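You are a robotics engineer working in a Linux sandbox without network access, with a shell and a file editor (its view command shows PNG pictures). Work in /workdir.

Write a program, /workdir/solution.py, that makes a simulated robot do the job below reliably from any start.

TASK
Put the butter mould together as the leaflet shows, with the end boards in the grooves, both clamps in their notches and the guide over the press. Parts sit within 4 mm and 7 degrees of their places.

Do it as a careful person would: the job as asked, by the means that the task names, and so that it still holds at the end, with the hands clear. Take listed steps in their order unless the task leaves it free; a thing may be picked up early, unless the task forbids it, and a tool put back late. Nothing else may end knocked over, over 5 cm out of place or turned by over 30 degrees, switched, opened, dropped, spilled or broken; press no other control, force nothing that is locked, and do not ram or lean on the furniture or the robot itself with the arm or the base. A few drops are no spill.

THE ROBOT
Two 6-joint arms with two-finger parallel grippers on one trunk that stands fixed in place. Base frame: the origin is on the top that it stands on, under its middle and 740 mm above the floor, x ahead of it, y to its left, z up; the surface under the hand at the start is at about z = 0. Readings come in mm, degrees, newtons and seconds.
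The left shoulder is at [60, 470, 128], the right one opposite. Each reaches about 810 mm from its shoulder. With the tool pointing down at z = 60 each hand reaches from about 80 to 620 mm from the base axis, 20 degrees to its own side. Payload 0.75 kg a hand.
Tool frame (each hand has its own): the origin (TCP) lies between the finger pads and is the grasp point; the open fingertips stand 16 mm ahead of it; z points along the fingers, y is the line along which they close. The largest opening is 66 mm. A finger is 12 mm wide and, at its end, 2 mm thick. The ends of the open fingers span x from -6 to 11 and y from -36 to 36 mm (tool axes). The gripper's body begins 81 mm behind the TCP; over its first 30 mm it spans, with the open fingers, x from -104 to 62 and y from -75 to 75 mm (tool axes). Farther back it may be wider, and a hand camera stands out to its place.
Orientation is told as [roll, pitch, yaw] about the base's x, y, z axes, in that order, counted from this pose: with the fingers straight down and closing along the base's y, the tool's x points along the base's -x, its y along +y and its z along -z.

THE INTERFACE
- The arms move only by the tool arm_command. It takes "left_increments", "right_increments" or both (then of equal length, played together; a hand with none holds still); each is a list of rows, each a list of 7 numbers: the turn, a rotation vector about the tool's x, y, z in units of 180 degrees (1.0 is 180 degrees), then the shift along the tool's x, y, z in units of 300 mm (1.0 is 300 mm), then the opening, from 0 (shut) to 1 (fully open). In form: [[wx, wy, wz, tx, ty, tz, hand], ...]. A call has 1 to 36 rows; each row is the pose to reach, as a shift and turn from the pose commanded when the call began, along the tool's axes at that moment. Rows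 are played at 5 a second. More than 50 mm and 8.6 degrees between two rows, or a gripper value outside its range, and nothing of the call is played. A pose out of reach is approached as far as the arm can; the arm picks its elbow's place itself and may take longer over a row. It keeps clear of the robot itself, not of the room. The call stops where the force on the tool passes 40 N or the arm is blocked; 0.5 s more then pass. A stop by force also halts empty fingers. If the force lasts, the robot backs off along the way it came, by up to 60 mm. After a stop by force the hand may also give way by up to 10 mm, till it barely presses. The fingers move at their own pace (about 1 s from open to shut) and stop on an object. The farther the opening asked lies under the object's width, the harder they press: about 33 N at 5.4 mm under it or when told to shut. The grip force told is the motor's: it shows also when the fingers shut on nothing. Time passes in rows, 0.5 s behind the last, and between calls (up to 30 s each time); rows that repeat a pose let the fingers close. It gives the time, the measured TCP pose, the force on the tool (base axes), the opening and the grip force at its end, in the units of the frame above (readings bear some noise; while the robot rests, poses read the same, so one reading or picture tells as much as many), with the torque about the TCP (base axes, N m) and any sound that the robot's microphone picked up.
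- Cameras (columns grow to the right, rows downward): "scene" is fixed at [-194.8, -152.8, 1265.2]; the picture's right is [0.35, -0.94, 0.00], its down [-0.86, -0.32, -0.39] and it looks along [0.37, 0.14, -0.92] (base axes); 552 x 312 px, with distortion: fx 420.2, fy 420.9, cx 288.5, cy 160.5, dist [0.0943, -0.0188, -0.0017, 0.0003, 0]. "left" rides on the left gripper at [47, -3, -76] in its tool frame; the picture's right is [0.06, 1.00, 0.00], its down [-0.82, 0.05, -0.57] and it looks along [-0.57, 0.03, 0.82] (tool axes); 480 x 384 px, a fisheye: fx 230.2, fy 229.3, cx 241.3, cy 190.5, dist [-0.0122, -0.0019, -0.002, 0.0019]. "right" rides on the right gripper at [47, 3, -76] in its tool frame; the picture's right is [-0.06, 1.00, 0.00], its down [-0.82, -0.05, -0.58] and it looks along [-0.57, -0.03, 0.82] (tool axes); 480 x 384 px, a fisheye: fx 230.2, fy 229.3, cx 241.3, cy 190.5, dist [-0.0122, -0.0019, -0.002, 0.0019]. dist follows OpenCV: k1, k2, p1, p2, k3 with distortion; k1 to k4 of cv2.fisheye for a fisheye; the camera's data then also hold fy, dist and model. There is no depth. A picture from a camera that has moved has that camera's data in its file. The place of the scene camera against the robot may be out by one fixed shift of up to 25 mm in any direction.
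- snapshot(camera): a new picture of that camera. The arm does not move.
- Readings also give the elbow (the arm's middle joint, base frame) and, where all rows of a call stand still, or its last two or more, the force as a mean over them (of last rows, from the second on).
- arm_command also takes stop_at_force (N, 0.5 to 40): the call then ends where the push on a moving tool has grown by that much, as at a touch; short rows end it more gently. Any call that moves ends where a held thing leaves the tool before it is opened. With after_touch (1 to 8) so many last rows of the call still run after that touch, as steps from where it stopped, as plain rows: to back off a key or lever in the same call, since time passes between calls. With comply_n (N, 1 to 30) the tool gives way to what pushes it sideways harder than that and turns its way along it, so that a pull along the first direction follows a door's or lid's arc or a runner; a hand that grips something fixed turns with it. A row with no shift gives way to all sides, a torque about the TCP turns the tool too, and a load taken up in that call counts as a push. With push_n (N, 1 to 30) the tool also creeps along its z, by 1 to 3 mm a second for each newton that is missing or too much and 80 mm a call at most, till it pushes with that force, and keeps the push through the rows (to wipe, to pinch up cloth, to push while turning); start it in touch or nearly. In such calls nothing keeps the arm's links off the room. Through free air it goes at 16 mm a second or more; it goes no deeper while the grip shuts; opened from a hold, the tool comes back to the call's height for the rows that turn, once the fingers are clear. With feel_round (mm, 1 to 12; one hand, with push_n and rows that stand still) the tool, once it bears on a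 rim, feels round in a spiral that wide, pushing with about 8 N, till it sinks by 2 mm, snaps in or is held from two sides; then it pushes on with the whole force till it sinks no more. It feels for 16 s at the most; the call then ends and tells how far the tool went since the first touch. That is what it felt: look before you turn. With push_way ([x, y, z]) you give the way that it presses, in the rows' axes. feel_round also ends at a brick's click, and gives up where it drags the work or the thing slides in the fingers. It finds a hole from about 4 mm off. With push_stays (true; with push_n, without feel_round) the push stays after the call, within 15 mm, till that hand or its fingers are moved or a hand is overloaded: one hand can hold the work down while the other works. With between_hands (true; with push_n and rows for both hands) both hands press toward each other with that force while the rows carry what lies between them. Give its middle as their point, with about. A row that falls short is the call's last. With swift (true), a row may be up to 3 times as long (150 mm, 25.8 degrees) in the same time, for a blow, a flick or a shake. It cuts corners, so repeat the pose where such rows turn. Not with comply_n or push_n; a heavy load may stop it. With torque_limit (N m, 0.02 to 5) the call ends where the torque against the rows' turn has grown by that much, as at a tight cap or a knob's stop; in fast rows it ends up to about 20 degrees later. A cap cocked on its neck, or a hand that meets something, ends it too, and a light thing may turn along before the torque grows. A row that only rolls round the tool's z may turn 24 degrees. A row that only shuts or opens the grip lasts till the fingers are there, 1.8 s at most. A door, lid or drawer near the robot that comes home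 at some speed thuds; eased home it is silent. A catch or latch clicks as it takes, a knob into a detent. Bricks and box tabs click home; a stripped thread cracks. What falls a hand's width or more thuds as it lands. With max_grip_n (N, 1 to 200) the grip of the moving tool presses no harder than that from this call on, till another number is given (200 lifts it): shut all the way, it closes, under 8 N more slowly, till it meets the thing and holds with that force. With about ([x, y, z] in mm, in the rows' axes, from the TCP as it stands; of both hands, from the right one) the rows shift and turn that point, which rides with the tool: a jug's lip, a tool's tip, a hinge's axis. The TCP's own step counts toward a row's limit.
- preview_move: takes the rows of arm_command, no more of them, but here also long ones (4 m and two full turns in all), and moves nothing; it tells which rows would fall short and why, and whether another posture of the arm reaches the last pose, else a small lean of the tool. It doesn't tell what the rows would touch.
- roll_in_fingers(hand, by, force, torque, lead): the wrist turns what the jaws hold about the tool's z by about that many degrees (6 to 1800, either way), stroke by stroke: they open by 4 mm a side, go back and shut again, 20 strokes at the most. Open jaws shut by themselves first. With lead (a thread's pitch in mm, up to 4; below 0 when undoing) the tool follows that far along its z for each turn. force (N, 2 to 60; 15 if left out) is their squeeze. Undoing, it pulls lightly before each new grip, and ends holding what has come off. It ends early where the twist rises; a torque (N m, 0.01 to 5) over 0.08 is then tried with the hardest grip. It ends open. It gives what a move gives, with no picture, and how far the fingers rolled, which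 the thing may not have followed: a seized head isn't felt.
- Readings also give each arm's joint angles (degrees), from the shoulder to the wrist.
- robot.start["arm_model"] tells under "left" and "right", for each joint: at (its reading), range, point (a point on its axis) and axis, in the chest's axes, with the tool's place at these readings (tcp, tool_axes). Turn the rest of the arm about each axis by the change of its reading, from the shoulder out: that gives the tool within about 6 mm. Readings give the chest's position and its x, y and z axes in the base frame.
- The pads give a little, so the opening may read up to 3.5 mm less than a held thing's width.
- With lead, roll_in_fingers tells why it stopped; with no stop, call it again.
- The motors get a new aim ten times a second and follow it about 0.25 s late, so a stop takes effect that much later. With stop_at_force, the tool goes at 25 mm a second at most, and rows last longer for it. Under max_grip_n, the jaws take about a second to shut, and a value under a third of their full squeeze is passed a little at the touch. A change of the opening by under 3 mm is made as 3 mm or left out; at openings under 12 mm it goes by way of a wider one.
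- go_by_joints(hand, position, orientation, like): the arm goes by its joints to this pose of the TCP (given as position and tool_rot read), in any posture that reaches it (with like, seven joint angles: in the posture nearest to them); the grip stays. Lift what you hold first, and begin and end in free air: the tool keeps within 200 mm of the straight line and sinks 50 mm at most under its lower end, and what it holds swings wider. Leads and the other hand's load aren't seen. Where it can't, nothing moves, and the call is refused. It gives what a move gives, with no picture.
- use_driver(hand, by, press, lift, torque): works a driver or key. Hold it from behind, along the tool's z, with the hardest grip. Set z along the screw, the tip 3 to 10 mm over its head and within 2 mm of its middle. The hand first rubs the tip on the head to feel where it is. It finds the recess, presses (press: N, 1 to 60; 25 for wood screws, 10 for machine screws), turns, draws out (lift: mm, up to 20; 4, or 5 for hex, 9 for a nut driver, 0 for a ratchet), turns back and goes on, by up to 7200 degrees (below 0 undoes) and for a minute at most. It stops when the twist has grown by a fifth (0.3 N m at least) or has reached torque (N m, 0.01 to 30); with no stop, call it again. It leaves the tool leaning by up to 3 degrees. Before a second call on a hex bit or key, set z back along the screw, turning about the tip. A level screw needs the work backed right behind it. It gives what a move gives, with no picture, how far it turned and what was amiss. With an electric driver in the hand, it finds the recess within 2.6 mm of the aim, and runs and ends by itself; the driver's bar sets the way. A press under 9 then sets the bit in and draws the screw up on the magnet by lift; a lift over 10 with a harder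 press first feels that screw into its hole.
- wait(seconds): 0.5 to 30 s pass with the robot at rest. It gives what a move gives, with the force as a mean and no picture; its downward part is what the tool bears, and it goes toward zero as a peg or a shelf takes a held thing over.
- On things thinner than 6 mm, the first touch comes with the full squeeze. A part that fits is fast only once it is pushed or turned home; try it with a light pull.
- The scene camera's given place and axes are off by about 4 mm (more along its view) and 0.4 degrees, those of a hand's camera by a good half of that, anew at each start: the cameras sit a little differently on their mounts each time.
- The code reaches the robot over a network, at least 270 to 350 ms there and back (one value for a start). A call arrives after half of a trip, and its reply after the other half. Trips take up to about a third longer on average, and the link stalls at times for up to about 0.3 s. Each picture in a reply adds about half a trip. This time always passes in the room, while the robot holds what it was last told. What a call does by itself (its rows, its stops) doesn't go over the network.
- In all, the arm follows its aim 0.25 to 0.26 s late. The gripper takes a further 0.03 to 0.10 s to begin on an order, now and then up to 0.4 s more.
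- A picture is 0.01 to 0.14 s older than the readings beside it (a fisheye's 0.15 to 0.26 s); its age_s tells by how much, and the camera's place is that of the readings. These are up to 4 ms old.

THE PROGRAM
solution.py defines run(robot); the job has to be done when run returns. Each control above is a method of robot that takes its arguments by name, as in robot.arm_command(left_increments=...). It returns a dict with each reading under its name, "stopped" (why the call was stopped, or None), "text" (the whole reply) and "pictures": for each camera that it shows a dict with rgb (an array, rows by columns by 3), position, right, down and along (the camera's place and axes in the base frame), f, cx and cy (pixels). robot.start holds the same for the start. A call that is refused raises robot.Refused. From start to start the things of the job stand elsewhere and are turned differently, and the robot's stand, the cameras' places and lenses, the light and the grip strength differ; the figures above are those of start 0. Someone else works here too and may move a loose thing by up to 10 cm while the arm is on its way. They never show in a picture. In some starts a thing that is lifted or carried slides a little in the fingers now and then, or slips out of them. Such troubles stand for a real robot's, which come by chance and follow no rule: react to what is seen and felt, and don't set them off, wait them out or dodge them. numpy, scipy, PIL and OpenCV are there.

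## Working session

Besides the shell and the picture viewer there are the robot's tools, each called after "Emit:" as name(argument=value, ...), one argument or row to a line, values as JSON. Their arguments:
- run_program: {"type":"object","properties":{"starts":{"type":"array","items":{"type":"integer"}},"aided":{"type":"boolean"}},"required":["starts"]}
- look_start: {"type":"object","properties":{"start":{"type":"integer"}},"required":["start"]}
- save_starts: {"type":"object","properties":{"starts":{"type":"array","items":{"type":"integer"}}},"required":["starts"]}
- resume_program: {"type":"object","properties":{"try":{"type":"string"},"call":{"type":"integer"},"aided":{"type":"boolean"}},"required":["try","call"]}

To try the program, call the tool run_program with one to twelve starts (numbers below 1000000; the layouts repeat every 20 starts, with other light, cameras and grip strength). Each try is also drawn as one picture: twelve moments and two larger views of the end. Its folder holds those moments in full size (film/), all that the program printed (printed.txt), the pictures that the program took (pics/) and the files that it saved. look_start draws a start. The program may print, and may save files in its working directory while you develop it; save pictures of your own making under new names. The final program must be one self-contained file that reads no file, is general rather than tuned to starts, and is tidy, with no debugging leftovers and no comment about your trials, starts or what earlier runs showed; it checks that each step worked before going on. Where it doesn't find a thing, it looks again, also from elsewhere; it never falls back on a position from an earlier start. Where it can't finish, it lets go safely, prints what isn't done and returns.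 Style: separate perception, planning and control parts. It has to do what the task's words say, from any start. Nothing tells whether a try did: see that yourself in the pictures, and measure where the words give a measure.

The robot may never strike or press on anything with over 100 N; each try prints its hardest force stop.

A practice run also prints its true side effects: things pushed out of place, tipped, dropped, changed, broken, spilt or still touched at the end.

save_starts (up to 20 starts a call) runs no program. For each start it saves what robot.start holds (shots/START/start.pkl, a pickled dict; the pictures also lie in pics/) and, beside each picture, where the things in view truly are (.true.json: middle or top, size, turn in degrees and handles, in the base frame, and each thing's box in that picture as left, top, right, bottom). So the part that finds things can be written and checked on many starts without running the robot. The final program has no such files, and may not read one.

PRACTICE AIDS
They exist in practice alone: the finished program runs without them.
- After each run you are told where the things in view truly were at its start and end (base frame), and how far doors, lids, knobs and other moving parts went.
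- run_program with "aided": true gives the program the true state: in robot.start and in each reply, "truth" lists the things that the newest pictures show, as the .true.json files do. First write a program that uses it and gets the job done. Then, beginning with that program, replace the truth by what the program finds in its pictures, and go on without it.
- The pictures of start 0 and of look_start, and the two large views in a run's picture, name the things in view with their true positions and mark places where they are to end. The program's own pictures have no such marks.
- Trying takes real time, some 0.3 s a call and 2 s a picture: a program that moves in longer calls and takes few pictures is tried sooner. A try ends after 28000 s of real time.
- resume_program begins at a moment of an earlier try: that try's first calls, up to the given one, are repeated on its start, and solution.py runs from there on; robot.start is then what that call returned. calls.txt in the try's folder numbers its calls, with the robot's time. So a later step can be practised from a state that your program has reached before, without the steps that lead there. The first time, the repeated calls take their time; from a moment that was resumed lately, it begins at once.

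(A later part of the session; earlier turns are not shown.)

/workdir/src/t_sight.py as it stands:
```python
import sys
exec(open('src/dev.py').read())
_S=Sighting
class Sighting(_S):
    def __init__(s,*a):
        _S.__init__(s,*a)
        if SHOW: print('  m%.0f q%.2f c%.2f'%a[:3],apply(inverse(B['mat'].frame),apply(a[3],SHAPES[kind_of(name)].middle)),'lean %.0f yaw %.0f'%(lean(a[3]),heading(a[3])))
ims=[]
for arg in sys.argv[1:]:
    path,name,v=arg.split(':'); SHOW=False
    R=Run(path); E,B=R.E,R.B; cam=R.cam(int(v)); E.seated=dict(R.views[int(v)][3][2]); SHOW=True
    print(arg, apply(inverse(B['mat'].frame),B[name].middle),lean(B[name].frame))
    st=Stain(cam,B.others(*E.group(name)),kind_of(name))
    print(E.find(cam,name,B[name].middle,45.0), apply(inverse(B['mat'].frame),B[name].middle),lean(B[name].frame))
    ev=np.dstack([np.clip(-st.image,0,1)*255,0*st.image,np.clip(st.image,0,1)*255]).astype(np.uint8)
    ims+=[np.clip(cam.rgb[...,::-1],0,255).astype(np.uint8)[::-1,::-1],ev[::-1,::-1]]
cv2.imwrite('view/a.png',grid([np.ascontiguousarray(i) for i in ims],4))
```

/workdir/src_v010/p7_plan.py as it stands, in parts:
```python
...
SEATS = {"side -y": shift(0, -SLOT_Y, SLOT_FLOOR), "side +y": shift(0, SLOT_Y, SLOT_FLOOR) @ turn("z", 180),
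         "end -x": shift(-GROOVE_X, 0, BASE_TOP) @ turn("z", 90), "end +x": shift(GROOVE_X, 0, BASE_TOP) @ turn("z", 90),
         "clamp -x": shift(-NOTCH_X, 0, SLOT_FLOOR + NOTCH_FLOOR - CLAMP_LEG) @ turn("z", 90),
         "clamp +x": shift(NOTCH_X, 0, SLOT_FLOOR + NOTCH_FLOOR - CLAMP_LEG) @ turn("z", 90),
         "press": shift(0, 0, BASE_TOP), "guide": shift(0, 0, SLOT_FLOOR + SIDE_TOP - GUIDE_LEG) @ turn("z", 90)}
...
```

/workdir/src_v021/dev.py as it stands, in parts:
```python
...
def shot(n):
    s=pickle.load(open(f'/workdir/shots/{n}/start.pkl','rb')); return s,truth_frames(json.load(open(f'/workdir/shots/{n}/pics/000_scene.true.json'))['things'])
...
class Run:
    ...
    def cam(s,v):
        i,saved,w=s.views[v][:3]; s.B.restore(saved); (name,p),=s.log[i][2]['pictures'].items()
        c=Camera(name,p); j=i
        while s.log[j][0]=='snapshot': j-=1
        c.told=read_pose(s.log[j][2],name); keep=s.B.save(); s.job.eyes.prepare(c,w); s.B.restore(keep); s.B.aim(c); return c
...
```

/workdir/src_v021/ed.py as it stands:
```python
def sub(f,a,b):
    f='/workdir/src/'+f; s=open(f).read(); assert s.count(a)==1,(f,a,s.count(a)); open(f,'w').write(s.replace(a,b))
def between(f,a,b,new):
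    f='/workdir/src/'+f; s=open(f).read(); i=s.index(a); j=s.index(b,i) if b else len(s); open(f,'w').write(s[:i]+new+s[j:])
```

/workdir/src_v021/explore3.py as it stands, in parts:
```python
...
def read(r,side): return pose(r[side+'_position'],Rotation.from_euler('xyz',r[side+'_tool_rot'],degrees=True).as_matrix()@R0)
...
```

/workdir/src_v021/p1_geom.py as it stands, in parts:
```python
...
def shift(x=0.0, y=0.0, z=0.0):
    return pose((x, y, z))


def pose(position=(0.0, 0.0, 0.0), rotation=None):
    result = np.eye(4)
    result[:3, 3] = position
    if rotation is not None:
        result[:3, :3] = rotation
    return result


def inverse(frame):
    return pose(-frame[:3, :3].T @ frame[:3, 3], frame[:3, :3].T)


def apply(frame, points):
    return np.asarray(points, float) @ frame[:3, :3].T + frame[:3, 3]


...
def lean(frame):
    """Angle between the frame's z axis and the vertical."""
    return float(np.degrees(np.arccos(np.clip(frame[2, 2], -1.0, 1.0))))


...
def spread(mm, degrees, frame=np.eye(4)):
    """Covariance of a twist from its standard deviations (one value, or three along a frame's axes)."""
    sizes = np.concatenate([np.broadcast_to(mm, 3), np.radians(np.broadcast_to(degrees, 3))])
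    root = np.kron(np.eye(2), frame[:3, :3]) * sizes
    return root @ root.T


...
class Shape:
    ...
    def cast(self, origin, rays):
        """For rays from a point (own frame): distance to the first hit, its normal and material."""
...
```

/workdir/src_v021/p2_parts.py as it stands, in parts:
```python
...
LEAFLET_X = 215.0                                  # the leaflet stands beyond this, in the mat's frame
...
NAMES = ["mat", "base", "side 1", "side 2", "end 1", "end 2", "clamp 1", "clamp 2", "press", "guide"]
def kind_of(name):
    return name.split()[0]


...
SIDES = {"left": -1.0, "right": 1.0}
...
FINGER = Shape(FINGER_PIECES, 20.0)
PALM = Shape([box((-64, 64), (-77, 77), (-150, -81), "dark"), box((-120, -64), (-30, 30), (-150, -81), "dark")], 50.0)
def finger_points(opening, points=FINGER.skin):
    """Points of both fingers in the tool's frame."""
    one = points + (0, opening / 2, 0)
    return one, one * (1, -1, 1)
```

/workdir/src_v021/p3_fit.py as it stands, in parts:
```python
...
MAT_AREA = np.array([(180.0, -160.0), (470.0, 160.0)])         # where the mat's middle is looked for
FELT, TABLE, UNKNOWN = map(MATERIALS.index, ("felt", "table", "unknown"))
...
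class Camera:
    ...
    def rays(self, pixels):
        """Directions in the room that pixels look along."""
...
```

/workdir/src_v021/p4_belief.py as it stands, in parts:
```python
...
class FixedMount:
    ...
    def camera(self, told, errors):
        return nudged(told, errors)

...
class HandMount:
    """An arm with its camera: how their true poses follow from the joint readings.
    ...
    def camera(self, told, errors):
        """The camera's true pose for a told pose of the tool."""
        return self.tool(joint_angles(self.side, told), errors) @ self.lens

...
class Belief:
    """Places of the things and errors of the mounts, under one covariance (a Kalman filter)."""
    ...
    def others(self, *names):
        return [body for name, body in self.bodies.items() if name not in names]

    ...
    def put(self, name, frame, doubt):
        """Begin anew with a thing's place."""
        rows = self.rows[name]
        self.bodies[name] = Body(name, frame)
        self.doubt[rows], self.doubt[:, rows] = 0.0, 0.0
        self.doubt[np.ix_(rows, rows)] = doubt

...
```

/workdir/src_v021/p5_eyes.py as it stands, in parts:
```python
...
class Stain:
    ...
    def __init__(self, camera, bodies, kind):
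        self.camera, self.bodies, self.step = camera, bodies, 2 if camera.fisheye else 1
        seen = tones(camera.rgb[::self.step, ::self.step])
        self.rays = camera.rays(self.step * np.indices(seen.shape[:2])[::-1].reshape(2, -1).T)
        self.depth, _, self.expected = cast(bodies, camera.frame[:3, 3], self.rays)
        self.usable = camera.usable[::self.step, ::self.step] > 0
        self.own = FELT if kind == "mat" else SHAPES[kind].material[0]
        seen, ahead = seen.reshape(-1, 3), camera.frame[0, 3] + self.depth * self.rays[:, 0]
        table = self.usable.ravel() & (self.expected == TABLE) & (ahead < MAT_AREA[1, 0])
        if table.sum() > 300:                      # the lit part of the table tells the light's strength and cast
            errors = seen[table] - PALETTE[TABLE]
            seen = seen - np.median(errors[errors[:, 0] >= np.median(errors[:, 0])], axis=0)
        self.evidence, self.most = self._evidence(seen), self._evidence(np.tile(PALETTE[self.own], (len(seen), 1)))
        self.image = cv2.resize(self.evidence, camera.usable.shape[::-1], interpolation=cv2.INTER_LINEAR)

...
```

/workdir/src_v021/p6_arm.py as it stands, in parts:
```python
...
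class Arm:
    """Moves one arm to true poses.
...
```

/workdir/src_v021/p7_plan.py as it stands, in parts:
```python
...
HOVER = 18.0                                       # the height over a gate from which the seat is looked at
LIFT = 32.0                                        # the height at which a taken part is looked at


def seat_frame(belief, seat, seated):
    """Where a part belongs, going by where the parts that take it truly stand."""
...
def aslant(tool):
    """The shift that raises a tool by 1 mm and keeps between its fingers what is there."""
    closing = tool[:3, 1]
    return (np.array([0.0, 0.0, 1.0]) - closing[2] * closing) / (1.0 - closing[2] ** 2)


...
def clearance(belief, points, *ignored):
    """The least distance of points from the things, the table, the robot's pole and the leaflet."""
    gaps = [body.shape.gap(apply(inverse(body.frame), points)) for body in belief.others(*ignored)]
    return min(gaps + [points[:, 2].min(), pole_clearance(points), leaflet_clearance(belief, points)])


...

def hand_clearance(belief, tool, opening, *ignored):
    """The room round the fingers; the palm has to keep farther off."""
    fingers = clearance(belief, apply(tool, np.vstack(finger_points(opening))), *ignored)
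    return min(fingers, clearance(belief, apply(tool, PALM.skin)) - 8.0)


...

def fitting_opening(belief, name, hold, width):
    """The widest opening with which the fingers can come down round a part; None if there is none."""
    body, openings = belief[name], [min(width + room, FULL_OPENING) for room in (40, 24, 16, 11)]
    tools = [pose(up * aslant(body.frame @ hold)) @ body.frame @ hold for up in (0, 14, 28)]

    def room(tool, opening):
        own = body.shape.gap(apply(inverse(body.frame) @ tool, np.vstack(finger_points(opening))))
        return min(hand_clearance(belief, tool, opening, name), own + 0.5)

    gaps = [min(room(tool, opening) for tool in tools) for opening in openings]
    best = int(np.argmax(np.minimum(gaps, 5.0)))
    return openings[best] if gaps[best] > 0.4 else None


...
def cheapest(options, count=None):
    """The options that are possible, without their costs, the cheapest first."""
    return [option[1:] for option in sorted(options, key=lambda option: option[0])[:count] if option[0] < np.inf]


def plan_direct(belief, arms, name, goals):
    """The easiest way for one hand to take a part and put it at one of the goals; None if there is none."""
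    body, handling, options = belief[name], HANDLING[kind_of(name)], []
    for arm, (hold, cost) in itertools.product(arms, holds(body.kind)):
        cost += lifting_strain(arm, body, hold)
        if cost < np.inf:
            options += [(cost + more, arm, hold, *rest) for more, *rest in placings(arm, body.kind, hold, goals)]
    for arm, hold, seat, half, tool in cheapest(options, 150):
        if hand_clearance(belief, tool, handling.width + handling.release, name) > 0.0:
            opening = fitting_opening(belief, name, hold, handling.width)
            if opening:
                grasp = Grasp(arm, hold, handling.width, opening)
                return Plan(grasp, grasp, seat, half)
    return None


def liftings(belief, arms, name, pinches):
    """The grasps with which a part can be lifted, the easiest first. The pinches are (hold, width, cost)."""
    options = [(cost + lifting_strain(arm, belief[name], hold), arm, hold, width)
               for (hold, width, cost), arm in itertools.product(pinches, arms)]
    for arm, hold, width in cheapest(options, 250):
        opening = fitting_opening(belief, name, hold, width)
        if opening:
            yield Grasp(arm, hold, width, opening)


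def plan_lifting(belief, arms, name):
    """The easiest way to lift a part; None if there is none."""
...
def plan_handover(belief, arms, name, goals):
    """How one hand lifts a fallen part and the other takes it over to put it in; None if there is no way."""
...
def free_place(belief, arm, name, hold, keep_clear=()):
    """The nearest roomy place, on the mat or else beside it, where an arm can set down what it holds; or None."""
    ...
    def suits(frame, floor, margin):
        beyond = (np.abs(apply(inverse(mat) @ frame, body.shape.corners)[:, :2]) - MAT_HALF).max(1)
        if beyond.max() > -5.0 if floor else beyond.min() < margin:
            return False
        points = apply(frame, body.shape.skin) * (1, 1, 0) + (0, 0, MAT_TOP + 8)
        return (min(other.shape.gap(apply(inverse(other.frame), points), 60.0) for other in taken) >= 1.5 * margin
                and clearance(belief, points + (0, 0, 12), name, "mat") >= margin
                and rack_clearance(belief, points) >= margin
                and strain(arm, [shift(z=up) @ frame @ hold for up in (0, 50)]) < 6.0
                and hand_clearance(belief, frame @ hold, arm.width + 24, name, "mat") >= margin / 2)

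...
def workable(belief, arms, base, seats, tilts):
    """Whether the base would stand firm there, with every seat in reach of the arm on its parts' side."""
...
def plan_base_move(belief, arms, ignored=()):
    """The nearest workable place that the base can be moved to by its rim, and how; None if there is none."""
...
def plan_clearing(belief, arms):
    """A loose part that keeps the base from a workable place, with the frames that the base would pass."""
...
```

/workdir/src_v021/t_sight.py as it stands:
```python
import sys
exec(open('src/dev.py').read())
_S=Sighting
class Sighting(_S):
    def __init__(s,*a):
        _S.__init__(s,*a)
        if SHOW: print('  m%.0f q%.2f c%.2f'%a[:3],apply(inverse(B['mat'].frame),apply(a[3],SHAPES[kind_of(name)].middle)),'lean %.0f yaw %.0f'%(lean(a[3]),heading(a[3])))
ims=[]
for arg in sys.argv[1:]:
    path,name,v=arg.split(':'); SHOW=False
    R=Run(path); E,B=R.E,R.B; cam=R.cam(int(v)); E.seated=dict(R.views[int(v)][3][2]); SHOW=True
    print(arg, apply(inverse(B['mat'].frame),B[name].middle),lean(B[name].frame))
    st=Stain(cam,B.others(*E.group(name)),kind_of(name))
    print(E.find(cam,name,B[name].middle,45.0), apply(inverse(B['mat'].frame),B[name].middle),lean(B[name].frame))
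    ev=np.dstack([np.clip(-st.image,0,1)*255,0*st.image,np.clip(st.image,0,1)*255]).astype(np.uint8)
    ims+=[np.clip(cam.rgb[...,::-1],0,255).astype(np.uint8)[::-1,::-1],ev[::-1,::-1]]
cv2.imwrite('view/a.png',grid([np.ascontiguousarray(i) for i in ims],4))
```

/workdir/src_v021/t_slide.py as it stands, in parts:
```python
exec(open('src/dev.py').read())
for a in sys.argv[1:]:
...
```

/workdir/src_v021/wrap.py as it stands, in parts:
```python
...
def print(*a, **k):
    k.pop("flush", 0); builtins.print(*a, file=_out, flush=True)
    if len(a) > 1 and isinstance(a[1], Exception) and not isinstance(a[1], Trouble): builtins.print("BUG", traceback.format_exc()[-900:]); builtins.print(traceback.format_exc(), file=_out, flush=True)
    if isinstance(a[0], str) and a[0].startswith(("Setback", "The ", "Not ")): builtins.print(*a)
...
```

```bash
cd /workdir && python3 - <<'PY'
exec(open('src/ed.py').read())
sub('p7_plan.py','''LIFT = 32.0                                        # the height at which a taken part is looked at
''','''LIFT = 32.0                                        # the height at which a taken part is looked at
BULKS = (0.45, 0.25, 0.0)                          # a part is taken with the widest berth that the fingers can get
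''')
sub('p7_plan.py','''def hand_clearance(belief, tool, opening, *ignored):
    """The room round the fingers; the palm has to keep farther off."""
    fingers = clearance(belief, apply(tool, np.vstack(finger_points(opening))), *ignored)
    return min(fingers, clearance(belief, apply(tool, PALM.skin)) - 8.0)
''','''def hand_clearance(belief, tool, opening, *ignored, bulk=0.0):
    """The room round the fingers, if they were thicker by a share; the palm has to keep farther off."""
    points = np.vstack(finger_points(opening, FINGER.skin * (1 + bulk / 2, 1 + bulk, 1)))
    return min(clearance(belief, apply(tool, points), *ignored), clearance(belief, apply(tool, PALM.skin)) - 8.0)
''')
sub('p7_plan.py','def fitting_opening(belief, name, hold, width):','def fitting_opening(belief, name, hold, width, bulk):')
sub('p7_plan.py','return min(hand_clearance(belief, tool, opening, name), own + 0.5)','return min(hand_clearance(belief, tool, opening, name, bulk=bulk), own + 0.5)')
sub('p7_plan.py','''    return openings[best] if gaps[best] > 0.4 else None''','''    return openings[best] if gaps[best] > 0.4 + 5 * bulk else None''')
sub('p7_plan.py','''    for arm, hold, seat, half, tool in cheapest(options, 150):
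        if hand_clearance(belief, tool, handling.width + handling.release, name) > 0.0:
            opening = fitting_opening(belief, name, hold, handling.width)
''','''    for bulk, (arm, hold, seat, half, tool) in itertools.product(BULKS, cheapest(options, 150)):
        if hand_clearance(belief, tool, handling.width + handling.release, name) > 0.0:
            opening = fitting_opening(belief, name, hold, handling.width, bulk)
''')
sub('p7_plan.py','''    for arm, hold, width in cheapest(options, 250):
        opening = fitting_opening(belief, name, hold, width)
''','''    for bulk, (arm, hold, width) in itertools.product(BULKS, cheapest(options, 250)):
        opening = fitting_opening(belief, name, hold, width, bulk)
''')
sub('p7_plan.py','''and hand_clearance(belief, frame @ hold, arm.width + 24, name, "mat") >= margin / 2)''','''and hand_clearance(belief, frame @ hold, arm.width + 24, name, "mat", bulk=BULKS[1]) >= margin / 2)''')
PY
export OMP_NUM_THREADS=1 && time python3 src/t_plan.py > view/plan_after.txt; diff view/plan_before.txt view/plan_after.txt | grep -v '^---' | grep '^[<>]' | awk '{$NF=""; print}' | sort -k2,2n -s | uniq -u -f1
```

```text
< 1 l[249. 5.]->[249. -7.] 12mm 10deg yaw -76 sL:t0,x0,o54,e60 sL:t0,x0,o54,e65 eR:t6,x-7,o50,e81 eR:t12,x0,o50,e46 cR:t0,x0,o54,e80 cR:t12,x0,o54,e38 pL:t6,x0,o66,e53 gR:t6,x0,o66,e66 
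> 1 l[249. 5.]->[249. -7.] 12mm 10deg yaw -76 sL:t0,x0,o54,e60 sL:t0,x0,o54,e65 eR:t6,x-7,o50,e81 eR:t12,x0,o50,e46 cR:t0,x0,o54,e80 cR:t12,x0,o54,e38 pL:t6,x0,o66,e53 gR:t0,x0,o66,e58 
< 2 l[218. 3.]->[242. 3.] 24mm 20deg yaw 15 sL:t0,x0,o54,e82 sL:t0,x0,o54,e49 eR:t6,x-7,o50,e77 eR:t12,x0,o50,e54 cR:t0,x0,o54,e72 cR:t12,x0,o54,e50 pL:t0,x0,o66,e48 gR:t6,x0,o66,e63 
> 2 l[218. 3.]->[242. 3.] 24mm 20deg yaw 15 sL:t0,x0,o54,e82 sL:t0,x0,o54,e49 eR:t6,x-7,o50,e77 eR:t12,x0,o50,e54 cR:t0,x0,o54,e72 cR:t12,x0,o54,e50 pL:t0,x0,o66,e48 gR:t6,x0,o64,e61 
< 3 l[217. 11.]->[253. -25.] 51mm 0deg yaw -90 sL:t0,x0,o54,e61 sL:t0,x0,o54,e46 eR:t6,x-7,o50,e86 eR:t12,x0,o50,e46 cR:t0,x0,o54,e87 cR:t12,x0,o54,e38 pL:t6,x0,o66,e43 gL:t6,x0,o66,e47 
> 3 l[217. 11.]->[253. -25.] 51mm 0deg yaw -90 sL:t0,x0,o54,e61 sL:t0,x0,o54,e46 eR:t6,x-7,o34,e86 eR:t12,x0,o50,e46 cR:t0,x0,o54,e87 cR:t12,x0,o54,e38 pL:t6,x0,o66,e43 gL:t6,x0,o66,e47 
< 6 l[199. -48.]->[259. -12.] 70mm 80deg yaw -76 sL:t0,x0,o54,e56 sL:t0,x0,o54,e62 eR:t6,x-7,o50,e81 eR:t12,x0,o50,e47 cR:t0,x0,o54,e80 cR:t12,x0,o54,e40 pL:t6,x0,o66,e49 gR:t0,x0,o64,e58 
> 6 l[199. -48.]->[259. -12.] 70mm 80deg yaw -76 sL:t0,x0,o54,e56 sL:t0,x0,o54,e62 eR:t6,x-7,o50,e81 eR:t12,x0,o50,e47 cR:t0,x0,o54,e80 cR:t12,x0,o54,e40 pL:t6,x0,o66,e49 gR:t6,x0,o59,e64 
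< 7 r[198. 8.]->[246. -28.] 60mm 30deg yaw 89 sL:t0,x0,o54,e61 sL:t6,x0,o54,e57 eR:t6,x-7,o50,e87 eR:t6,x-7,o50,e45 cR:t0,x0,o54,e89 cR:t12,x0,o54,e40 pL:t6,x0,o66,e43 gR:t6,x0,o66,e69 
> 7 r[198. 8.]->[246. -28.] 60mm 30deg yaw 89 sL:t0,x0,o54,e61 sL:t6,x0,o54,e57 eR:t6,x-7,o34,e87 eR:t6,x-7,o50,e45 cR:t0,x0,o54,e89 cR:t12,x0,o54,e40 pL:t6,x0,o66,e43 gR:t6,x0,o66,e69 
< 9 l[201. -13.]->[273. -13.] 72mm 10deg yaw 13 sL:t0,x0,o54,e73 sL:t6,x0,o54,e33 eR:t6,x-7,o50,e78 eR:t12,x0,o34,e54 cR:t0,x0,o54,e74 cR:t12,x0,o54,e49 pL:t6,x0,o66,e44 gL:t6,x0,o66,e55 
> 9 l[201. -13.]->[273. -13.] 72mm 10deg yaw 13 sL:t0,x0,o54,e73 sL:t6,x0,o54,e33 eR:t6,x-7,o50,e78 eR:t12,x0,o34,e54 cR:t0,x0,o54,e74 cR:t12,x0,o54,e49 pL:t6,x0,o66,e44 gL:t0,x0,o66,e44 
< 11 aside guide [396. -2.]->[ 393. -180.] r[195. -73.]->[279. -61.] 85mm 10deg yaw -20 sL:t0,x0,o54,e49 sL:t18,x0,o54,e36 eR:t6,x-7,o50,e82 eR:t6,x-7,o50,e77 cR:t0,x0,o30,e74 cR:t6,x0,o54,e75 pL:t18,x0,o66,e45 gR:t0,x0,o59,e71 
> 11 aside guide [396. -2.]->[ 393. -180.] r[195. -73.]->[279. -61.] 85mm 10deg yaw -20 sL:t0,x0,o54,e49 sL:t18,x0,o54,e36 eR:t6,x-7,o50,e82 eR:t6,x-7,o50,e77 cL:t36,x0,o30,e89 cR:t6,x0,o54,e75 pL:t18,x0,o66,e45 gR:t6,x0,o66,e77 
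< 16 l[244. 50.]->[268. 2.] 54mm 40deg yaw 18 sL:t0,x0,o54,e78 sL:t0,x0,o54,e42 eR:t6,x-7,o50,e75 eR:t12,x0,o50,e46 cR:t0,x0,o54,e72 [ho right o29 w18] cL:t6,x0,o42,e58 pL:t6,x0,o66,e51 gL:t6,x0,o66,e62 
> 16 l[244. 50.]->[268. 2.] 54mm 40deg yaw 18 sL:t0,x0,o54,e78 sL:t0,x0,o54,e42 eR:t6,x-7,o34,e75 eR:t12,x0,o50,e46 cR:t0,x0,o54,e72 [ho right o29 w18] cL:t6,x0,o42,e58 pL:t6,x0,o66,e51 gL:t6,x0,o59,e62 
< 17 sL:t0,x0,o54,e51 sL:t6,x0,o54,e43 eR:t6,x-7,o50,e87 eR:t12,x0,o21,e50 cR:t0,x0,o54,e88 cR:t12,x0,o54,e42 pL:t12,x0,o66,e44 gR:t0,x0,o66,e65 
> 17 sL:t0,x0,o54,e51 sL:t6,x0,o54,e43 eR:t6,x-7,o34,e87 eR:t12,x0,o21,e50 cR:t0,x0,o54,e88 cR:t12,x0,o54,e42 pL:t12,x0,o66,e44 gR:t0,x0,o66,e65 
real	1m13.157s
user	1m12.618s
sys	0m0.236s
```

```bash
cd /workdir && python3 - <<'PY'
exec(open('src/ed.py').read())
sub('p7_plan.py','''def plan_direct(belief, arms, name, goals):''','''def berths(options, count):
    """So many of the cheapest options, each preceded by every bulk of the fingers; a narrow berth costs more."""
    options = sorted(options, key=lambda option: option[0])[:count]
    return cheapest([(cost - 15 * bulk, bulk, *rest) for cost, *rest in options for bulk in BULKS])


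def plan_direct(belief, arms, name, goals):''')
sub('p7_plan.py','''    for bulk, (arm, hold, seat, half, tool) in itertools.product(BULKS, cheapest(options, 150)):''','''    for bulk, arm, hold, seat, half, tool in berths(options, 150):''')
sub('p7_plan.py','''    for bulk, (arm, hold, width) in itertools.product(BULKS, cheapest(options, 250)):''','''    for bulk, arm, hold, width in berths(options, 250):''')
sub('p7_plan.py','''# a part is taken with the widest berth that the fingers can get''','''# how much thicker the fingers are taken to be, for a wide berth''')
PY
export OMP_NUM_THREADS=1
cat > src/t_gap.py <<'EOF'
exec(open('src/dev.py').read())
class Rb: pass
for n in [int(a) for a in sys.argv[1:]] or range(20):
    s,T=shot(n); r=Rb(); r.start=s
    B=Belief({k:HandMount(k,np.eye(4)) for k in SIDES}); arms={k:Arm(r,k,B.mounts[k]) for k in SIDES}; A=list(arms.values())
    for k,f in T.items(): B.put(k,f,spread(1,1))
    out=''
    if not workable(B,arms,T['base'],SEATS,(0,-18,18)):
        p=plan_base_move(B,arms)
        while not p:
            name,way=plan_clearing(B,arms); g=plan_lifting(B,A,name).lifting; g.arm.width=g.width
            B[name].frame=free_place(B,g.arm,name,g.hold,way); p=plan_base_move(B,arms)
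        B['base'].frame=p.goal
    seated={}
    for name in NAMES[2:]:
        goals={k:seat_frame(B,k,seated) for k in SEATS if kind_of(k)==kind_of(name) and k not in seated}
        p=plan_direct(B,A,name,goals) or plan_handover(B,A,name,goals)
        g=p.lifting; t=B[name].frame@g.hold
        gaps=[min(clearance(B,apply(pose(up*aslant(t))@t,np.vstack(finger_points(g.opening,FINGER.skin*(1+b/2,1+b,1)))),name,'mat') for up in (0,14,28)) for b in (0,0.45)]
        if gaps[1]<6 or lean(g.hold)<165: out+=' %s%s t%.0f o%.0f gap %.1f/%.1f;'%(name,g.arm.side[0].upper(),180-lean(g.hold),g.opening,*gaps)
        B[name].frame=seat_frame(B,p.seat,seated)@p.half; seated[p.seat]=name
    print(n,out,flush=True)
EOF
python3 src/t_gap.py
```

```text
0 
1  end 1R t6 o50 gap 12.6/5.6;
2  guideR t6 o64 gap 9.2/3.1;
3 
4  guideL t12 o66 gap 16.3/4.5;
5 
6  guideR t6 o59 gap 10.5/3.8;
7 
8 
9 
10  clamp 2R t90 o42 gap 3.0/3.0;
11  side 2L t18 o54 gap 30.0/30.0; clamp 1R t0 o25 gap 8.2/-1.5; pressL t18 o66 gap 30.0/30.0; guideR t6 o66 gap 8.6/5.3;
12 
13  guideL t0 o66 gap 18.2/5.9;
14 
15 
16  clamp 2R t90 o29 gap 1.2/0.9; guideL t6 o59 gap 15.9/6.0;
17  end 2R t12 o21 gap 6.0/5.2;
18 
19 
```

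```bash
cd /workdir && python3 - <<'PY'
exec(open('src/ed.py').read())
sub('p7_plan.py','BULKS = (0.45, 0.25, 0.0)     ','BULKS = (1.0, 0.65, 0.3, 0.0) ')
sub('p7_plan.py','cost - 15 * bulk,','cost + 8 * (1 - bulk) ** 2,')
sub('p7_plan.py','0.4 + 5 * bulk','0.4')
sub('p7_plan.py','bulk=BULKS[1])','bulk=0.3)')
PY
export OMP_NUM_THREADS=1; sed -i 's/if gaps\[1\]<6 or/if gaps[1]<9 or g.opening<g.width+17 or/' src/t_gap.py; python3 src/t_gap.py & python3 src/t_plan.py > view/plan_after.txt; wait; python3 - <<'PY'
a=open('/workdir/view/plan_before.txt').read().splitlines(); b=open('/workdir/view/plan_after.txt').read().splitlines()
for x,y in zip(a,b):
    x,y=x.split(),y.split(); print(x[0],[(p,q) for p,q in zip(x,y) if p!=q])
PY
```

```text
0 
1 
2  clamp 1R t0 o54 gap 7.3/7.3; guideR t6 o59 gap 11.6/5.5;
3  end 1R t6 o21 gap 24.0/13.1;
4  guideL t18 o59 gap 19.1/10.6;
5  guideL t12 o59 gap 23.1/10.8;
6  guideR t0 o66 gap 12.9/8.6;
7  end 1R t6 o21 gap 22.3/12.5;
8  end 2R t12 o34 gap 9.7/9.0;
9  end 2R t12 o34 gap 7.5/7.0; guideL t6 o59 gap 21.4/11.9;
10  clamp 2R t90 o42 gap 1.0/1.0;
11  side 2L t18 o54 gap 30.0/30.0; clamp 1L t18 o25 gap 8.0/2.0; clamp 2R t6 o54 gap 8.0/7.2; pressL t18 o66 gap 30.0/30.0; guideR t6 o66 gap 8.6/5.3;
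12  clamp 1R t0 o30 gap 12.0/9.0;
13  guideL t0 o59 gap 20.2/12.5;
14 
15  guideR t6 o59 gap 20.6/13.7;
16  end 1R t6 o34 gap 11.7/6.7; clamp 2R t90 o29 gap 1.2/0.9;
17  end 2R t12 o21 gap 6.0/5.2;
18  guideL t6 o59 gap 18.6/10.5;
19 
0 [('0.1+1.4', '0.1+1.3')]
1 [('eR:t6,x-7,o50,e81', 'eR:t6,x-7,o34,e81'), ('0.2+1.6', '0.2+1.5')]
2 [('gR:t6,x0,o66,e63', 'gR:t6,x0,o59,e61'), ('0.2+1.5', '0.2+2.4')]
3 [('eR:t6,x-7,o50,e86', 'eR:t6,x-7,o21,e86'), ('0.3+1.3', '0.2+1.3')]
4 [('gL:t12,x0,o66,e82', 'gL:t18,x0,o59,e87'), ('0.2+1.6', '0.2+2.1')]
5 [('gL:t12,x0,o66,e48', 'gL:t12,x0,o59,e48'), ('0.2+1.2', '0.2+1.4')]
6 [('eR:t6,x-7,o50,e81', 'eR:t6,x-7,o34,e81'), ('gR:t0,x0,o64,e58', 'gR:t0,x0,o66,e58'), ('1.3+1.3', '1.5+2.0')]
7 [('eR:t6,x-7,o50,e87', 'eR:t6,x-7,o21,e87'), ('0.2+1.4', '0.2+1.5')]
8 [('0.1+1.5', '0.1+1.8')]
9 [('gL:t6,x0,o66,e55', 'gL:t6,x0,o59,e55'), ('0.1+1.2', '0.2+1.5')]
10 []
11 [('cR:t0,x0,o30,e74', 'cL:t18,x0,o25,e71'), ('gR:t0,x0,o59,e71', 'gR:t6,x0,o66,e77'), ('31.8+1.3', '30.9+3.6')]
12 [('cR:t0,x0,o38,e97', 'cR:t0,x0,o30,e97'), ('0.1+1.3', '0.1+1.1')]
13 [('gL:t0,x0,o66,e72', 'gL:t0,x0,o59,e72'), ('0.8+1.3', '0.8+1.5')]
14 [('0.2+1.3', '0.2+1.5')]
15 [('gR:t6,x0,o66,e57', 'gR:t6,x0,o59,e57')]
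16 [('eR:t6,x-7,o50,e75', 'eR:t6,x-7,o34,e75'), ('gL:t6,x0,o66,e62', 'gL:t12,x0,o66,e70'), ('0.7+2.7', '0.8+3.9')]
17 [('eR:t6,x-7,o50,e87', 'eR:t6,x-7,o34,e87'), ('0.0+1.4', '0.0+1.3')]
18 [('gL:t6,x0,o66,e78', 'gL:t6,x0,o59,e78')]
19 [('eR:t6,x-7,o50,e82', 'eR:t6,x-7,o34,e82'), ('0.1+1.4', '0.1+1.8')]
```

```bash
cd /workdir && diff <(cat src_v021/p7_plan.py) src/p7_plan.py; python3 - <<'PY'
exec(open('src/ed.py').read())
sub('p7_plan.py','BULKS = (1.0, 0.65, 0.3, 0.0) ','BULKS = (0.6, 0.4, 0.2, 0.0)  ')
sub('p7_plan.py','cost + 8 * (1 - bulk) ** 2,','cost + 14 * (0.75 - bulk) ** 2,')
sub('p7_plan.py','np.minimum(gaps, 5.0)','np.minimum(gaps, 5.0 - 4 * bulk)')
PY
export OMP_NUM_THREADS=1; python3 src/t_gap.py & python3 src/t_plan.py > view/plan_after.txt; wait; python3 - <<'PY'
a=open('/workdir/view/plan_before.txt').read().splitlines(); b=open('/workdir/view/plan_after.txt').read().splitlines()
for x,y in zip(a,b):
    x,y=x.split()[:-1],y.split()[:-1]; d=[(p,q) for p,q in zip(x,y) if p!=q]
    if d: print(x[0],d)
PY
```

```text
38a39
> BULKS = (1.0, 0.65, 0.3, 0.0)                      # how much thicker the fingers are taken to be, for a wide berth
93,96c94,97
< def hand_clearance(belief, tool, opening, *ignored):
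<     """The room round the fingers; the palm has to keep farther off."""
<     fingers = clearance(belief, apply(tool, np.vstack(finger_points(opening))), *ignored)
<     return min(fingers, clearance(belief, apply(tool, PALM.skin)) - 8.0)
---
> def hand_clearance(belief, tool, opening, *ignored, bulk=0.0):
>     """The room round the fingers, if they were thicker by a share; the palm has to keep farther off."""
>     points = np.vstack(finger_points(opening, FINGER.skin * (1 + bulk / 2, 1 + bulk, 1)))
>     return min(clearance(belief, apply(tool, points), *ignored), clearance(belief, apply(tool, PALM.skin)) - 8.0)
134c135
< def fitting_opening(belief, name, hold, width):
---
> def fitting_opening(belief, name, hold, width, bulk):
141c142
<         return min(hand_clearance(belief, tool, opening, name), own + 0.5)
---
>         return min(hand_clearance(belief, tool, opening, name, bulk=bulk), own + 0.5)
197a199,204
> def berths(options, count):
>     """So many of the cheapest options, each preceded by every bulk of the fingers; a narrow berth costs more."""
>     options = sorted(options, key=lambda option: option[0])[:count]
>     return cheapest([(cost + 8 * (1 - bulk) ** 2, bulk, *rest) for cost, *rest in options for bulk in BULKS])
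> 
> 
205c212
<     for arm, hold, seat, half, tool in cheapest(options, 150):
---
>     for bulk, arm, hold, seat, half, tool in berths(options, 150):
207c214
<             opening = fitting_opening(belief, name, hold, handling.width)
---
>             opening = fitting_opening(belief, name, hold, handling.width, bulk)
218,219c225,226
<     for arm, hold, width in cheapest(options, 250):
<         opening = fitting_opening(belief, name, hold, width)
---
>     for bulk, arm, hold, width in berths(options, 250):
>         opening = fitting_opening(belief, name, hold, width, bulk)
296c303
<                 and hand_clearance(belief, frame @ hold, arm.width + 24, name, "mat") >= margin / 2)
---
>                 and hand_clearance(belief, frame @ hold, arm.width + 24, name, "mat", bulk=0.3) >= margin / 2)
0 
1  end 1R t6 o50 gap 12.6/5.6;
2  clamp 1R t0 o54 gap 7.3/7.3; guideR t6 o59 gap 11.6/5.5;
3  end 1R t6 o34 gap 17.5/8.6;
4  guideL t12 o66 gap 16.3/4.5;
5  guideL t12 o66 gap 20.1/7.8;
6  end 1R t6 o50 gap 15.1/8.6; guideR t6 o66 gap 7.4/3.6;
7  end 1R t6 o34 gap 16.4/6.0;
8  end 2R t12 o50 gap 4.5/4.6;
9  end 2R t12 o50 gap 4.5/4.6; guideL t6 o66 gap 20.0/8.9;
10  clamp 2R t90 o42 gap 1.0/1.0;
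11  side 2L t18 o54 gap 30.0/30.0; clamp 1L t6 o25 gap 7.8/0.5; clamp 2R t6 o54 gap 8.0/7.2; pressL t18 o66 gap 30.0/30.0; guideR t6 o66 gap 8.6/5.3;
12  clamp 1R t0 o38 gap 8.0/6.5;
13  guideL t0 o59 gap 20.9/8.7;
14 
15 
16  end 1R t6 o34 gap 11.7/6.7; clamp 2R t90 o29 gap 1.2/0.9; guideL t6 o59 gap 15.9/6.0;
17  end 1R t6 o50 gap 5.0/4.2; end 2R t12 o21 gap 6.0/5.2;
18  guideL t6 o66 gap 16.4/7.0;
19 
2 [('gR:t6,x0,o66,e63', 'gR:t6,x0,o59,e61')]
3 [('eR:t6,x-7,o50,e86', 'eR:t6,x-7,o34,e86')]
6 [('gR:t0,x0,o64,e58', 'gR:t6,x0,o66,e64')]
7 [('eR:t6,x-7,o50,e87', 'eR:t6,x-7,o34,e87')]
8 [('eR:t12,x0,o34,e54', 'eR:t12,x0,o50,e54')]
9 [('eR:t12,x0,o34,e54', 'eR:t12,x0,o50,e54')]
11 [('cR:t0,x0,o30,e74', 'cL:t6,x0,o25,e57'), ('gR:t0,x0,o59,e71', 'gR:t6,x0,o66,e77')]
13 [('gL:t0,x0,o66,e72', 'gL:t0,x0,o59,e72')]
16 [('eR:t6,x-7,o50,e75', 'eR:t6,x-7,o34,e75'), ('gL:t6,x0,o66,e62', 'gL:t6,x0,o59,e62')]
```

```bash
cd /workdir && python3 - <<'PY'
exec(open('src/ed.py').read())
sub('p7_plan.py','np.minimum(gaps, 5.0 - 4 * bulk)','np.minimum(gaps, 5.0)')
PY
export OMP_NUM_THREADS=1; python3 src/t_gap.py; cat src/wrap.py | head -70; cat src/t_cast2.py | head -40
```

```text
0 
1 
2  clamp 1R t0 o54 gap 7.3/7.3; guideR t6 o59 gap 11.6/5.5;
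3  end 1R t6 o34 gap 17.5/8.6;
4  guideL t12 o59 gap 18.6/8.0;
5  guideL t12 o66 gap 20.1/7.8;
6  end 1R t6 o50 gap 15.1/8.6; guideR t6 o66 gap 7.4/3.6;
7  end 1R t6 o34 gap 16.4/6.0;
8  end 2R t12 o34 gap 9.7/9.0;
9  end 2R t12 o34 gap 7.5/7.0; guideL t6 o66 gap 20.0/8.9;
10  clamp 2R t90 o42 gap 1.0/1.0;
11  side 2L t18 o54 gap 30.0/30.0; clamp 1L t6 o25 gap 7.8/0.5; clamp 2R t6 o54 gap 8.0/7.2; pressL t18 o66 gap 30.0/30.0; guideR t6 o64 gap 8.7/4.9;
12  clamp 1R t0 o38 gap 8.0/6.5;
13  guideL t0 o59 gap 20.9/8.7;
14 
15 
16  end 1R t6 o26 gap 13.7/9.7; clamp 2R t90 o29 gap 1.2/0.9; guideL t6 o59 gap 15.9/6.0;
17  end 2R t12 o21 gap 6.0/5.2;
18  guideL t6 o64 gap 17.0/8.0;
19 


# ---- development wrapper
import pickle, time, traceback
_run = run
_KIND = {'butter mould base':'base','long mould side':'side','mould end board':'end','mould clamp':'clamp','butter press':'press','press guide':'guide','butter mould board':'mat'}
class _Log:
    def __init__(s, robot): s.r = robot; s.start = robot.start; s.log = [("start", {}, robot.start)]; s.Refused = robot.Refused; s.t = 0
    def __getattr__(s, k):
        def f(**kw):
            r = getattr(s.r, k)(**kw); s.log.append((k, kw, r)); s.t = r.get("time", s.t)
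            if r.get("stopped") or "out of reach" in r.get("text", ""): print("   TEXT", r["text"][:400].replace("\n", " | "))
            return r
        return f
def _things(r):
    t = r.get('truth') or []
    return t['things'] if isinstance(t, dict) else t
def _truth(L, B, name):
    c = [t for t in _things(L.log[-1][2]) if _KIND.get(t['name']) == kind_of(name)]
    mat = [t for t in _things(L.start) if _KIND.get(t['name']) == 'mat']
    if not c or not mat or name not in B.bodies: return ''
    G = shift(*mat[0]['centre'][:2]) @ turn('z', wrap(mat[0]['yaw'] + 90, 180)) @ inverse(shift(*B['mat'].frame[:2, 3]) @ turn('z', heading(B['mat'].frame)))
    p = apply(G @ B[name].frame, (0, 0, B[name].shape.high[2] / 2)); t = min(c, key=lambda t: np.linalg.norm(t['centre'] - p))
    return f"{p - t['centre']} {lean(B[name].frame):.1f}/{t['tilt']}"
def _trace(L):
    np.set_printoptions(precision=1, suppress=True, linewidth=200)
    look, follow, opening = Hands.look, Arm.follow, Arm.set_opening
    def tlook(self, arm, wanted=None):
        B = self.belief; before = inverse(B['mat'].frame) @ arm.tool; pre = (B.save(), set(self.eyes.firm), dict(self.eyes.seated), wanted, dict(self.eyes.last_told)); t0 = time.process_time()
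        v = look(self, arm, wanted); L.views.append((len(L.log) - 1, B.save(), arm.width, pre)); h = ""
        for n in (wanted, self.held_by(arm)):
            if n: h += f" |{n} <{self.eyes.match.get(n,0):.2f}> {_truth(L, B, n)}"
        if arm.side in B.held:
            g = inverse(self.carried(arm)); h += f" hold {g[:3,3]} {Rotation.from_matrix((g@inverse(DOWN))[:3,:3]).as_euler('xyz',degrees=True)}"
        print(f"  #{len(L.log)-1} v{len(L.views)-1} t{L.t:.0f} {arm.side[0]} {time.process_time()-t0:.1f}s d{twist_between(before,inverse(B['mat'].frame)@arm.tool)[:3]}", " ".join(k.upper().replace(" ","") for k, x in v.items() if not x), h, flush=True)
        return v
    def tfollow(self, path, touching=False):
        follow(self, path, touching); t = twist_between(self.mount.tool(path[-1]), self.tool); r = L.log[-1][2]
        print(f"    #{len(L.log)-1} {self.side[0]} n{len(path)}{'T' if touching else ''} at{self.tool[:3,3]} miss{t[:3]}{np.degrees(t[3:])} F{np.array(r[self.side+'_wrist_force'])} w{self.width}", flush=True)
    def topen(self, o):
        opening(self, o); print(f"    #{len(L.log)-1} opening {o:.0f} -> {self.width} f{L.log[-1][2][self.side+'_gripper_force']} at{self.tool[:3,3]}")
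    Hands.look, Arm.follow, Arm.set_opening = tlook, tfollow, topen
    examine = Eyes.examine
    def texamine(self, camera, seat):
        r = examine(self, camera, seat); n = self.seated[seat]
        print(f"{n}: examined q{r[1] if r else 0:.2f} margin {r[0][0] - r[0][1:].max() if r else 0:.0f}"); return r
    Eyes.examine = texamine
    find = Eyes.find
    def tfind(self, camera, name, *a):
        t0 = time.process_time(); r = find(self, camera, name, *a); B = self.belief
        print(f"== find {name} {camera.name} #{len(L.log)-1} {r} {time.process_time()-t0:.0f}s", (f"q{self.match[name]:.2f} {apply(inverse(B['mat'].frame), B[name].middle)} lean {lean(B[name].frame):.0f} " + _truth(L, B, name)) if r else ""); return r
    Eyes.find = tfind
    for cls, names in ((Job, "fit_part move_base set_aside put_right"), (Hands, "find_again shift_base straighten take put_down hand_over roll_on slide confirm"), (Insertion, "pass_gate sink descend line_up")):
        for name in names.split():
            if hasattr(cls, name):
                def make(name, f, cls):
                    def g(self, *a, **k):
                        if cls is not Insertion: print("==", name, [x for x in a if isinstance(x, str)], flush=True)
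                        r = f(self, *a, **k)
                        if cls is Insertion: o = self.offsets(); print("   --", name, a[:1], a[1][:2, 3] if len(a) > 1 else "", r, "off", o.mean(0), "ends", o[:2].mean(0), o[2:].mean(0), flush=True)
                        return r
                    return g
                setattr(cls, name, make(name, getattr(cls, name), cls))
import builtins, sys
_out = open("trace.txt", "w") if "/workdir/src" not in sys.path else sys.stdout
def print(*a, **k):
    k.pop("flush", 0); builtins.print(*a, file=_out, flush=True)
    if len(a) > 1 and isinstance(a[1], Exception) and not isinstance(a[1], Trouble): builtins.print("BUG", traceback.format_exc()[-900:]); builtins.print(traceback.format_exc(), file=_out, flush=True)
    if isinstance(a[0], str) and a[0].startswith(("Setback", "The ", "Not ")): builtins.print(*a)
def run(robot):
import sys
exec(open('src/dev.py').read())
np.set_printoptions(precision=2,floatmode='fixed',sign=' ')
for path in sys.argv[1:]:
    R=Run(path); B=R.B; D={'left':[],'right':[]}
    for v in range(0,min(len(R.views),90),5):
        cam=R.cam(v); seen=tones(cam.rgb[::6,::6]); rays=cam.rays(6*np.indices(seen.shape[:2])[::-1].reshape(2,-1).T); seen=seen.reshape(-1,3)
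        depth,_,ex=cast(B.others(),cam.frame[:3,3],rays); us=cam.usable[::6,::6].ravel()>0
        ahead=cam.frame[0,3]+depth*rays[:,0]; o=[]
        for k in (TABLE,FELT,MATERIALS.index('pale')):
            sel=us&(ex==k)&((ahead<470)|(k!=TABLE)); e=seen[sel]-PALETTE[k]
            o.append(np.median(e[e[:,0]>=np.median(e[:,0])],axis=0) if sel.sum()>40 else np.full(3,np.nan))
        D[cam.name].append(o)
    for s,d in D.items():
        d=np.array(d); print(path[-3:],s[0],'table',np.nanmedian(d[:,0],0),'felt-table',np.nanmedian(d[:,1]-d[:,0],0),np.nanstd(d[:,1]-d[:,0],0),'pale-table',np.nanmedian(d[:,2]-d[:,0],0),'pale-felt',np.nanmedian(d[:,2]-d[:,1],0),flush=True)
```

```bash
cd /workdir && python3 - <<'PY'
exec(open('src/ed.py').read())
sub('p5_eyes.py','''        seen, ahead = seen.reshape(-1, 3), camera.frame[0, 3] + self.depth * self.rays[:, 0]
        table = self.usable.ravel() & (self.expected == TABLE) & (ahead < MAT_AREA[1, 0])
''','''        seen, spots = seen.reshape(-1, 3), camera.frame[:3, 3] + self.depth[:, None] * self.rays
        mat = next((body.frame for body in bodies if body.kind == "mat"), shift(*MAT_AREA.mean(0)) @ shift(x=-50.0))
        table = self.usable.ravel() & (self.expected == TABLE) & (apply(inverse(mat), spots)[:, 0] < LEAFLET_X - 20)
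''')
PY
export OMP_NUM_THREADS=1; python3 src/t_sight.py 021_start132:guide:1 021_start142:press:140; grep -n "v13[6-9]\|v14[0-3]\|== \|Setback" runs/021_start142/trace.txt | sed -n '/Setback/,$p' | head -30; grep -n "v[0-4] \|== find" runs/021_start132/trace.txt | head -20
```

```text
021_start132:guide:1 [85.48 26.8  33.83] 178.2092568082602
  m607 q0.90 c0.86 [84.34 26.32 24.34] lean 0 yaw 163
  m617 q0.91 c0.88 [84.85 26.78 23.34] lean 1 yaw 163
  m612 q0.91 c0.88 [84.86 26.78 23.29] lean 1 yaw 163
  m-0 q0.11 c-0.33 [44.7  29.12 25.36] lean 0 yaw -6
  m3 q0.44 c-0.05 [84.57 26.27 24.72] lean 0 yaw 12
  m82 q0.67 c0.86 [85.98 30.37 24.51] lean 36 yaw -17
  m32 q0.62 c0.77 [84.22 25.33 22.37] lean 18 yaw 162
  m1 q0.30 c0.03 [117.22  10.19  28.05] lean 56 yaw 163
  m0 q0.19 c0.04 [107.84  16.26  24.56] lean 20 yaw 160
  m5 q0.39 c0.49 [86.16 26.57 34.75] lean 90 yaw -17
  m11 q0.45 c0.57 [86.21 27.67 35.42] lean 86 yaw -16
  m2 q0.34 c0.47 [83.46 18.44 34.86] lean 90 yaw 161
  m6 q0.40 c0.53 [82.48 20.25 34.24] lean 90 yaw 166
  m0 q0.25 c0.20 [119.18  15.05  34.96] lean 90 yaw -14
  m0 q0.29 c0.01 [126.36  12.43  38.32] lean 93 yaw -17
  m60 q0.76 c0.80 [85.63 26.94 33.45] lean 178 yaw 163
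  m0 q0.43 c-0.12 [85.31 26.85 34.26] lean 178 yaw 14
  m0 q0.17 c-0.27 [123.26  16.39  25.6 ] lean 173 yaw 164
  m58 q0.76 c0.79 [85.42 26.79 33.97] lean 178 yaw 163
True [84.85 26.78 23.34] 0.961380034183029
021_start142:press:140 [-63.79 -10.81  85.87] 0.35739959099385804
  m-2 q0.33 c-0.35 [-26.38  22.84 151.16] lean 14 yaw 120
  m-1 q0.28 c-0.28 [-49.63  -5.54  94.27] lean 144 yaw -35
  m1 q0.45 c0.06 [-40.64 -27.23  59.83] lean 109 yaw -58
  m-1 q0.40 c-0.23 [-44.76 -19.96  91.59] lean 136 yaw -55
  m-1 q0.30 c-0.64 [-72.84  34.81 123.44] lean 111 yaw -55
  m1 q0.55 c0.03 [-54.43  -4.79  68.92] lean 110 yaw 41
  m-1 q0.33 c-0.30 [-52.25   6.58  92.06] lean 160 yaw 34
  m-0 q0.48 c-0.08 [-63.29   3.66  66.72] lean 107 yaw 52
  m-1 q0.27 c-0.37 [-73.66  -3.87  90.29] lean 150 yaw 24
  m-2 q0.53 c-0.29 [-42.99 -15.19  66.93] lean 111 yaw 23
  m-0 q0.25 c-0.42 [-40.22 -21.57 112.5 ] lean 140 yaw 11
  m-37 q0.66 c-0.40 [-61.99 -12.94  85.62] lean 4 yaw 34
  m1 q0.47 c0.10 [-38.62 -25.47  62.84] lean 114 yaw -53
  m0 q0.52 c0.01 [-56.18  -2.76  69.32] lean 110 yaw 53
  m-2 q0.33 c-0.64 [-38.73 -17.1  109.15] lean 141 yaw 14
False [-63.79 -10.81  85.87] 0.35739959099385804
373:Setback: the right hand's fingers don't get round the part
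391:== put_right ['clamp +x']
392:== set_aside ['press']
395:== find press right #309 False 1s 
396:== take ['press']
404:== put_down []
414:Setback: the part in the seat clamp +x didn't sit right
433:== fit_part ['clamp']
437:== take ['clamp 2']
483:== fit_part ['press']
487:== take ['press']
525:== fit_part ['guide']
528:== take ['guide']
589:== put_right ['clamp +x']
590:== set_aside ['guide']
594:== take ['guide']
601:  #464 v136 t1154 l 1.6s d[0.2 0.  0.2] CLAMP2  |guide <0.89>  hold [ 0.4  0.1 31.7] [   0.2    0.1 -179.7]
602:== put_down []
604:  #466 v137 t1163 l 0.9s d[ 0.7 -0.2  0.1] SIDE1  |guide <0.92>  hold [-0.   0.1 32.1] [   0.1    1.6 -174.8]
606:  #468 v138 t1167 l 0.4s d[-0.2 -0.3 -0.1]   |guide <0.93>  hold [-0.   0.1 32.1] [   0.2    1.6 -174.7]
611:  #474 v139 t1178 l 0.5s d[0.4 0.3 0.2]   |guide <0.89> 
612:== set_aside ['press']
615:  #477 v140 t1191 r 2.3s d[0.6 0.  0.1] CLAMP2 PRESS  |press <0.54> 
616:== find press right #477 False 4s 
617:== find_again ['press']
618:== find press right #477 False 3s 
620:== find press scene #479 False 1s 
622:  #481 v141 t1214 r 3.2s d[-0.1 -0.1  0.7] CLAMP2 
623:== find press right #481 False 7s 
625:  #483 v142 t1229 r 0.3s d[ 0.6  0.2 -0.9]  
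3:== find base scene #4 True 2s q0.98 [-104.3  -17.1   20.6] lean 2 
4:== find clamp 1 scene #4 True 3s q0.90 [  16.6 -243.3   24.9] lean 5 
5:== find clamp 2 scene #4 True 3s q0.85 [  62.9 -239.4   24.7] lean 15 
6:== find press scene #4 True 4s q0.94 [ 94.5 175.6  61.5] lean 0 
7:== find guide scene #4 True 7s q0.75 [87.9 29.8 24.9] lean 180 
10:  #6 v0 t42 r 0.7s d[ 9.8 -4.1  0.9]   |clamp 2 <0.97> 
13:  #8 v1 t47 r 1.1s d[-0.1 -1.1  0.4]   |guide <0.76> 
14:== find guide right #8 False 4s 
16:  #10 v2 t58 r 0.8s d[-0.9 -1.4 -0.9]   |base <0.96> 
19:  #13 v3 t69 l 1.3s d[ 8.8 -0.8  2.8]   |base <0.95> 
23:  #16 v4 t82 r 0.5s d[ 0.1  1.1 -0.6]   |base <0.94> 
42:== find side 1 left #32 True 4s q0.86 [-54.5 166.2  46.4] lean 1 
```

```bash
cd /workdir && export OMP_NUM_THREADS=1 && cat > src/t_tab.py <<'EOF'
import sys
exec(open('src/dev.py').read())
for path in sys.argv[1:]:
    R=Run(path); B=R.B; out=[]
    for v in range(len(R.views)):
        w=R.views[v][3][3]; cam=R.cam(v)
        if w=='base' and v>8 or cam.name in B.held or 'mat' not in B.bodies: continue
        rays=cam.rays(6*np.indices(cam.usable[::6,::6].shape)[::-1].reshape(2,-1).T)
        depth,_,ex=cast(B.others(),cam.frame[:3,3],rays); us=cam.usable[::6,::6].ravel()>0
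        x=apply(inverse(B['mat'].frame),cam.frame[:3,3]+depth[:,None]*rays)[:,0]
        out.append('%s:%d'%((w or '-')[:2],9*(us&(ex==TABLE)&(x<195)).sum()))
    print(path[-3:],' '.join(out),flush=True)
EOF
python3 src/t_tab.py 021_start132 021_start133 021_start135 021_start141
```

```text
132 cl:5283 gu:1899 ba:3420 ba:3141 ba:8307 ba:7227 ba:3888 si:3438 si:2682 si:8172 si:7929 en:6048 en:5868 en:7110 en:6867 cl:7416 cl:7281 cl:6264 cl:6588 pr:2925 pr:2835 gu:1908 gu:1521 -:2061 -:2115 gu:2151 gu:1773 -:2169 -:2196
133 ba:1395 ba:1881 ba:1386 ba:1998 ba:909 ba:468 ba:1962 si:3006 si:2340 si:7173 si:7182 en:3438 en:2943 en:5121 en:5292 cl:15867 cl:16569 cl:9720 cl:10053 pr:2664 pr:2646 gu:3924 gu:3627
135 ba:2115 ba:2493 ba:5049 ba:4815 ba:3330 si:3474 si:2664 si:7083 si:6957 en:6192 en:5652 en:6732 en:6165 cl:12969 cl:13185 cl:8703 cl:8361 pr:6345 pr:6768 gu:3339 gu:3276
141 ba:3195 ba:3825 si:3303 si:2727 si:5157 si:4563 en:6993 en:6174 en:7137 en:6831 cl:11286 cl:11592 cl:7839 cl:6561 pr:10512 pr:10521 gu:1251 gu:2007 gu:1494 gu:1233
```

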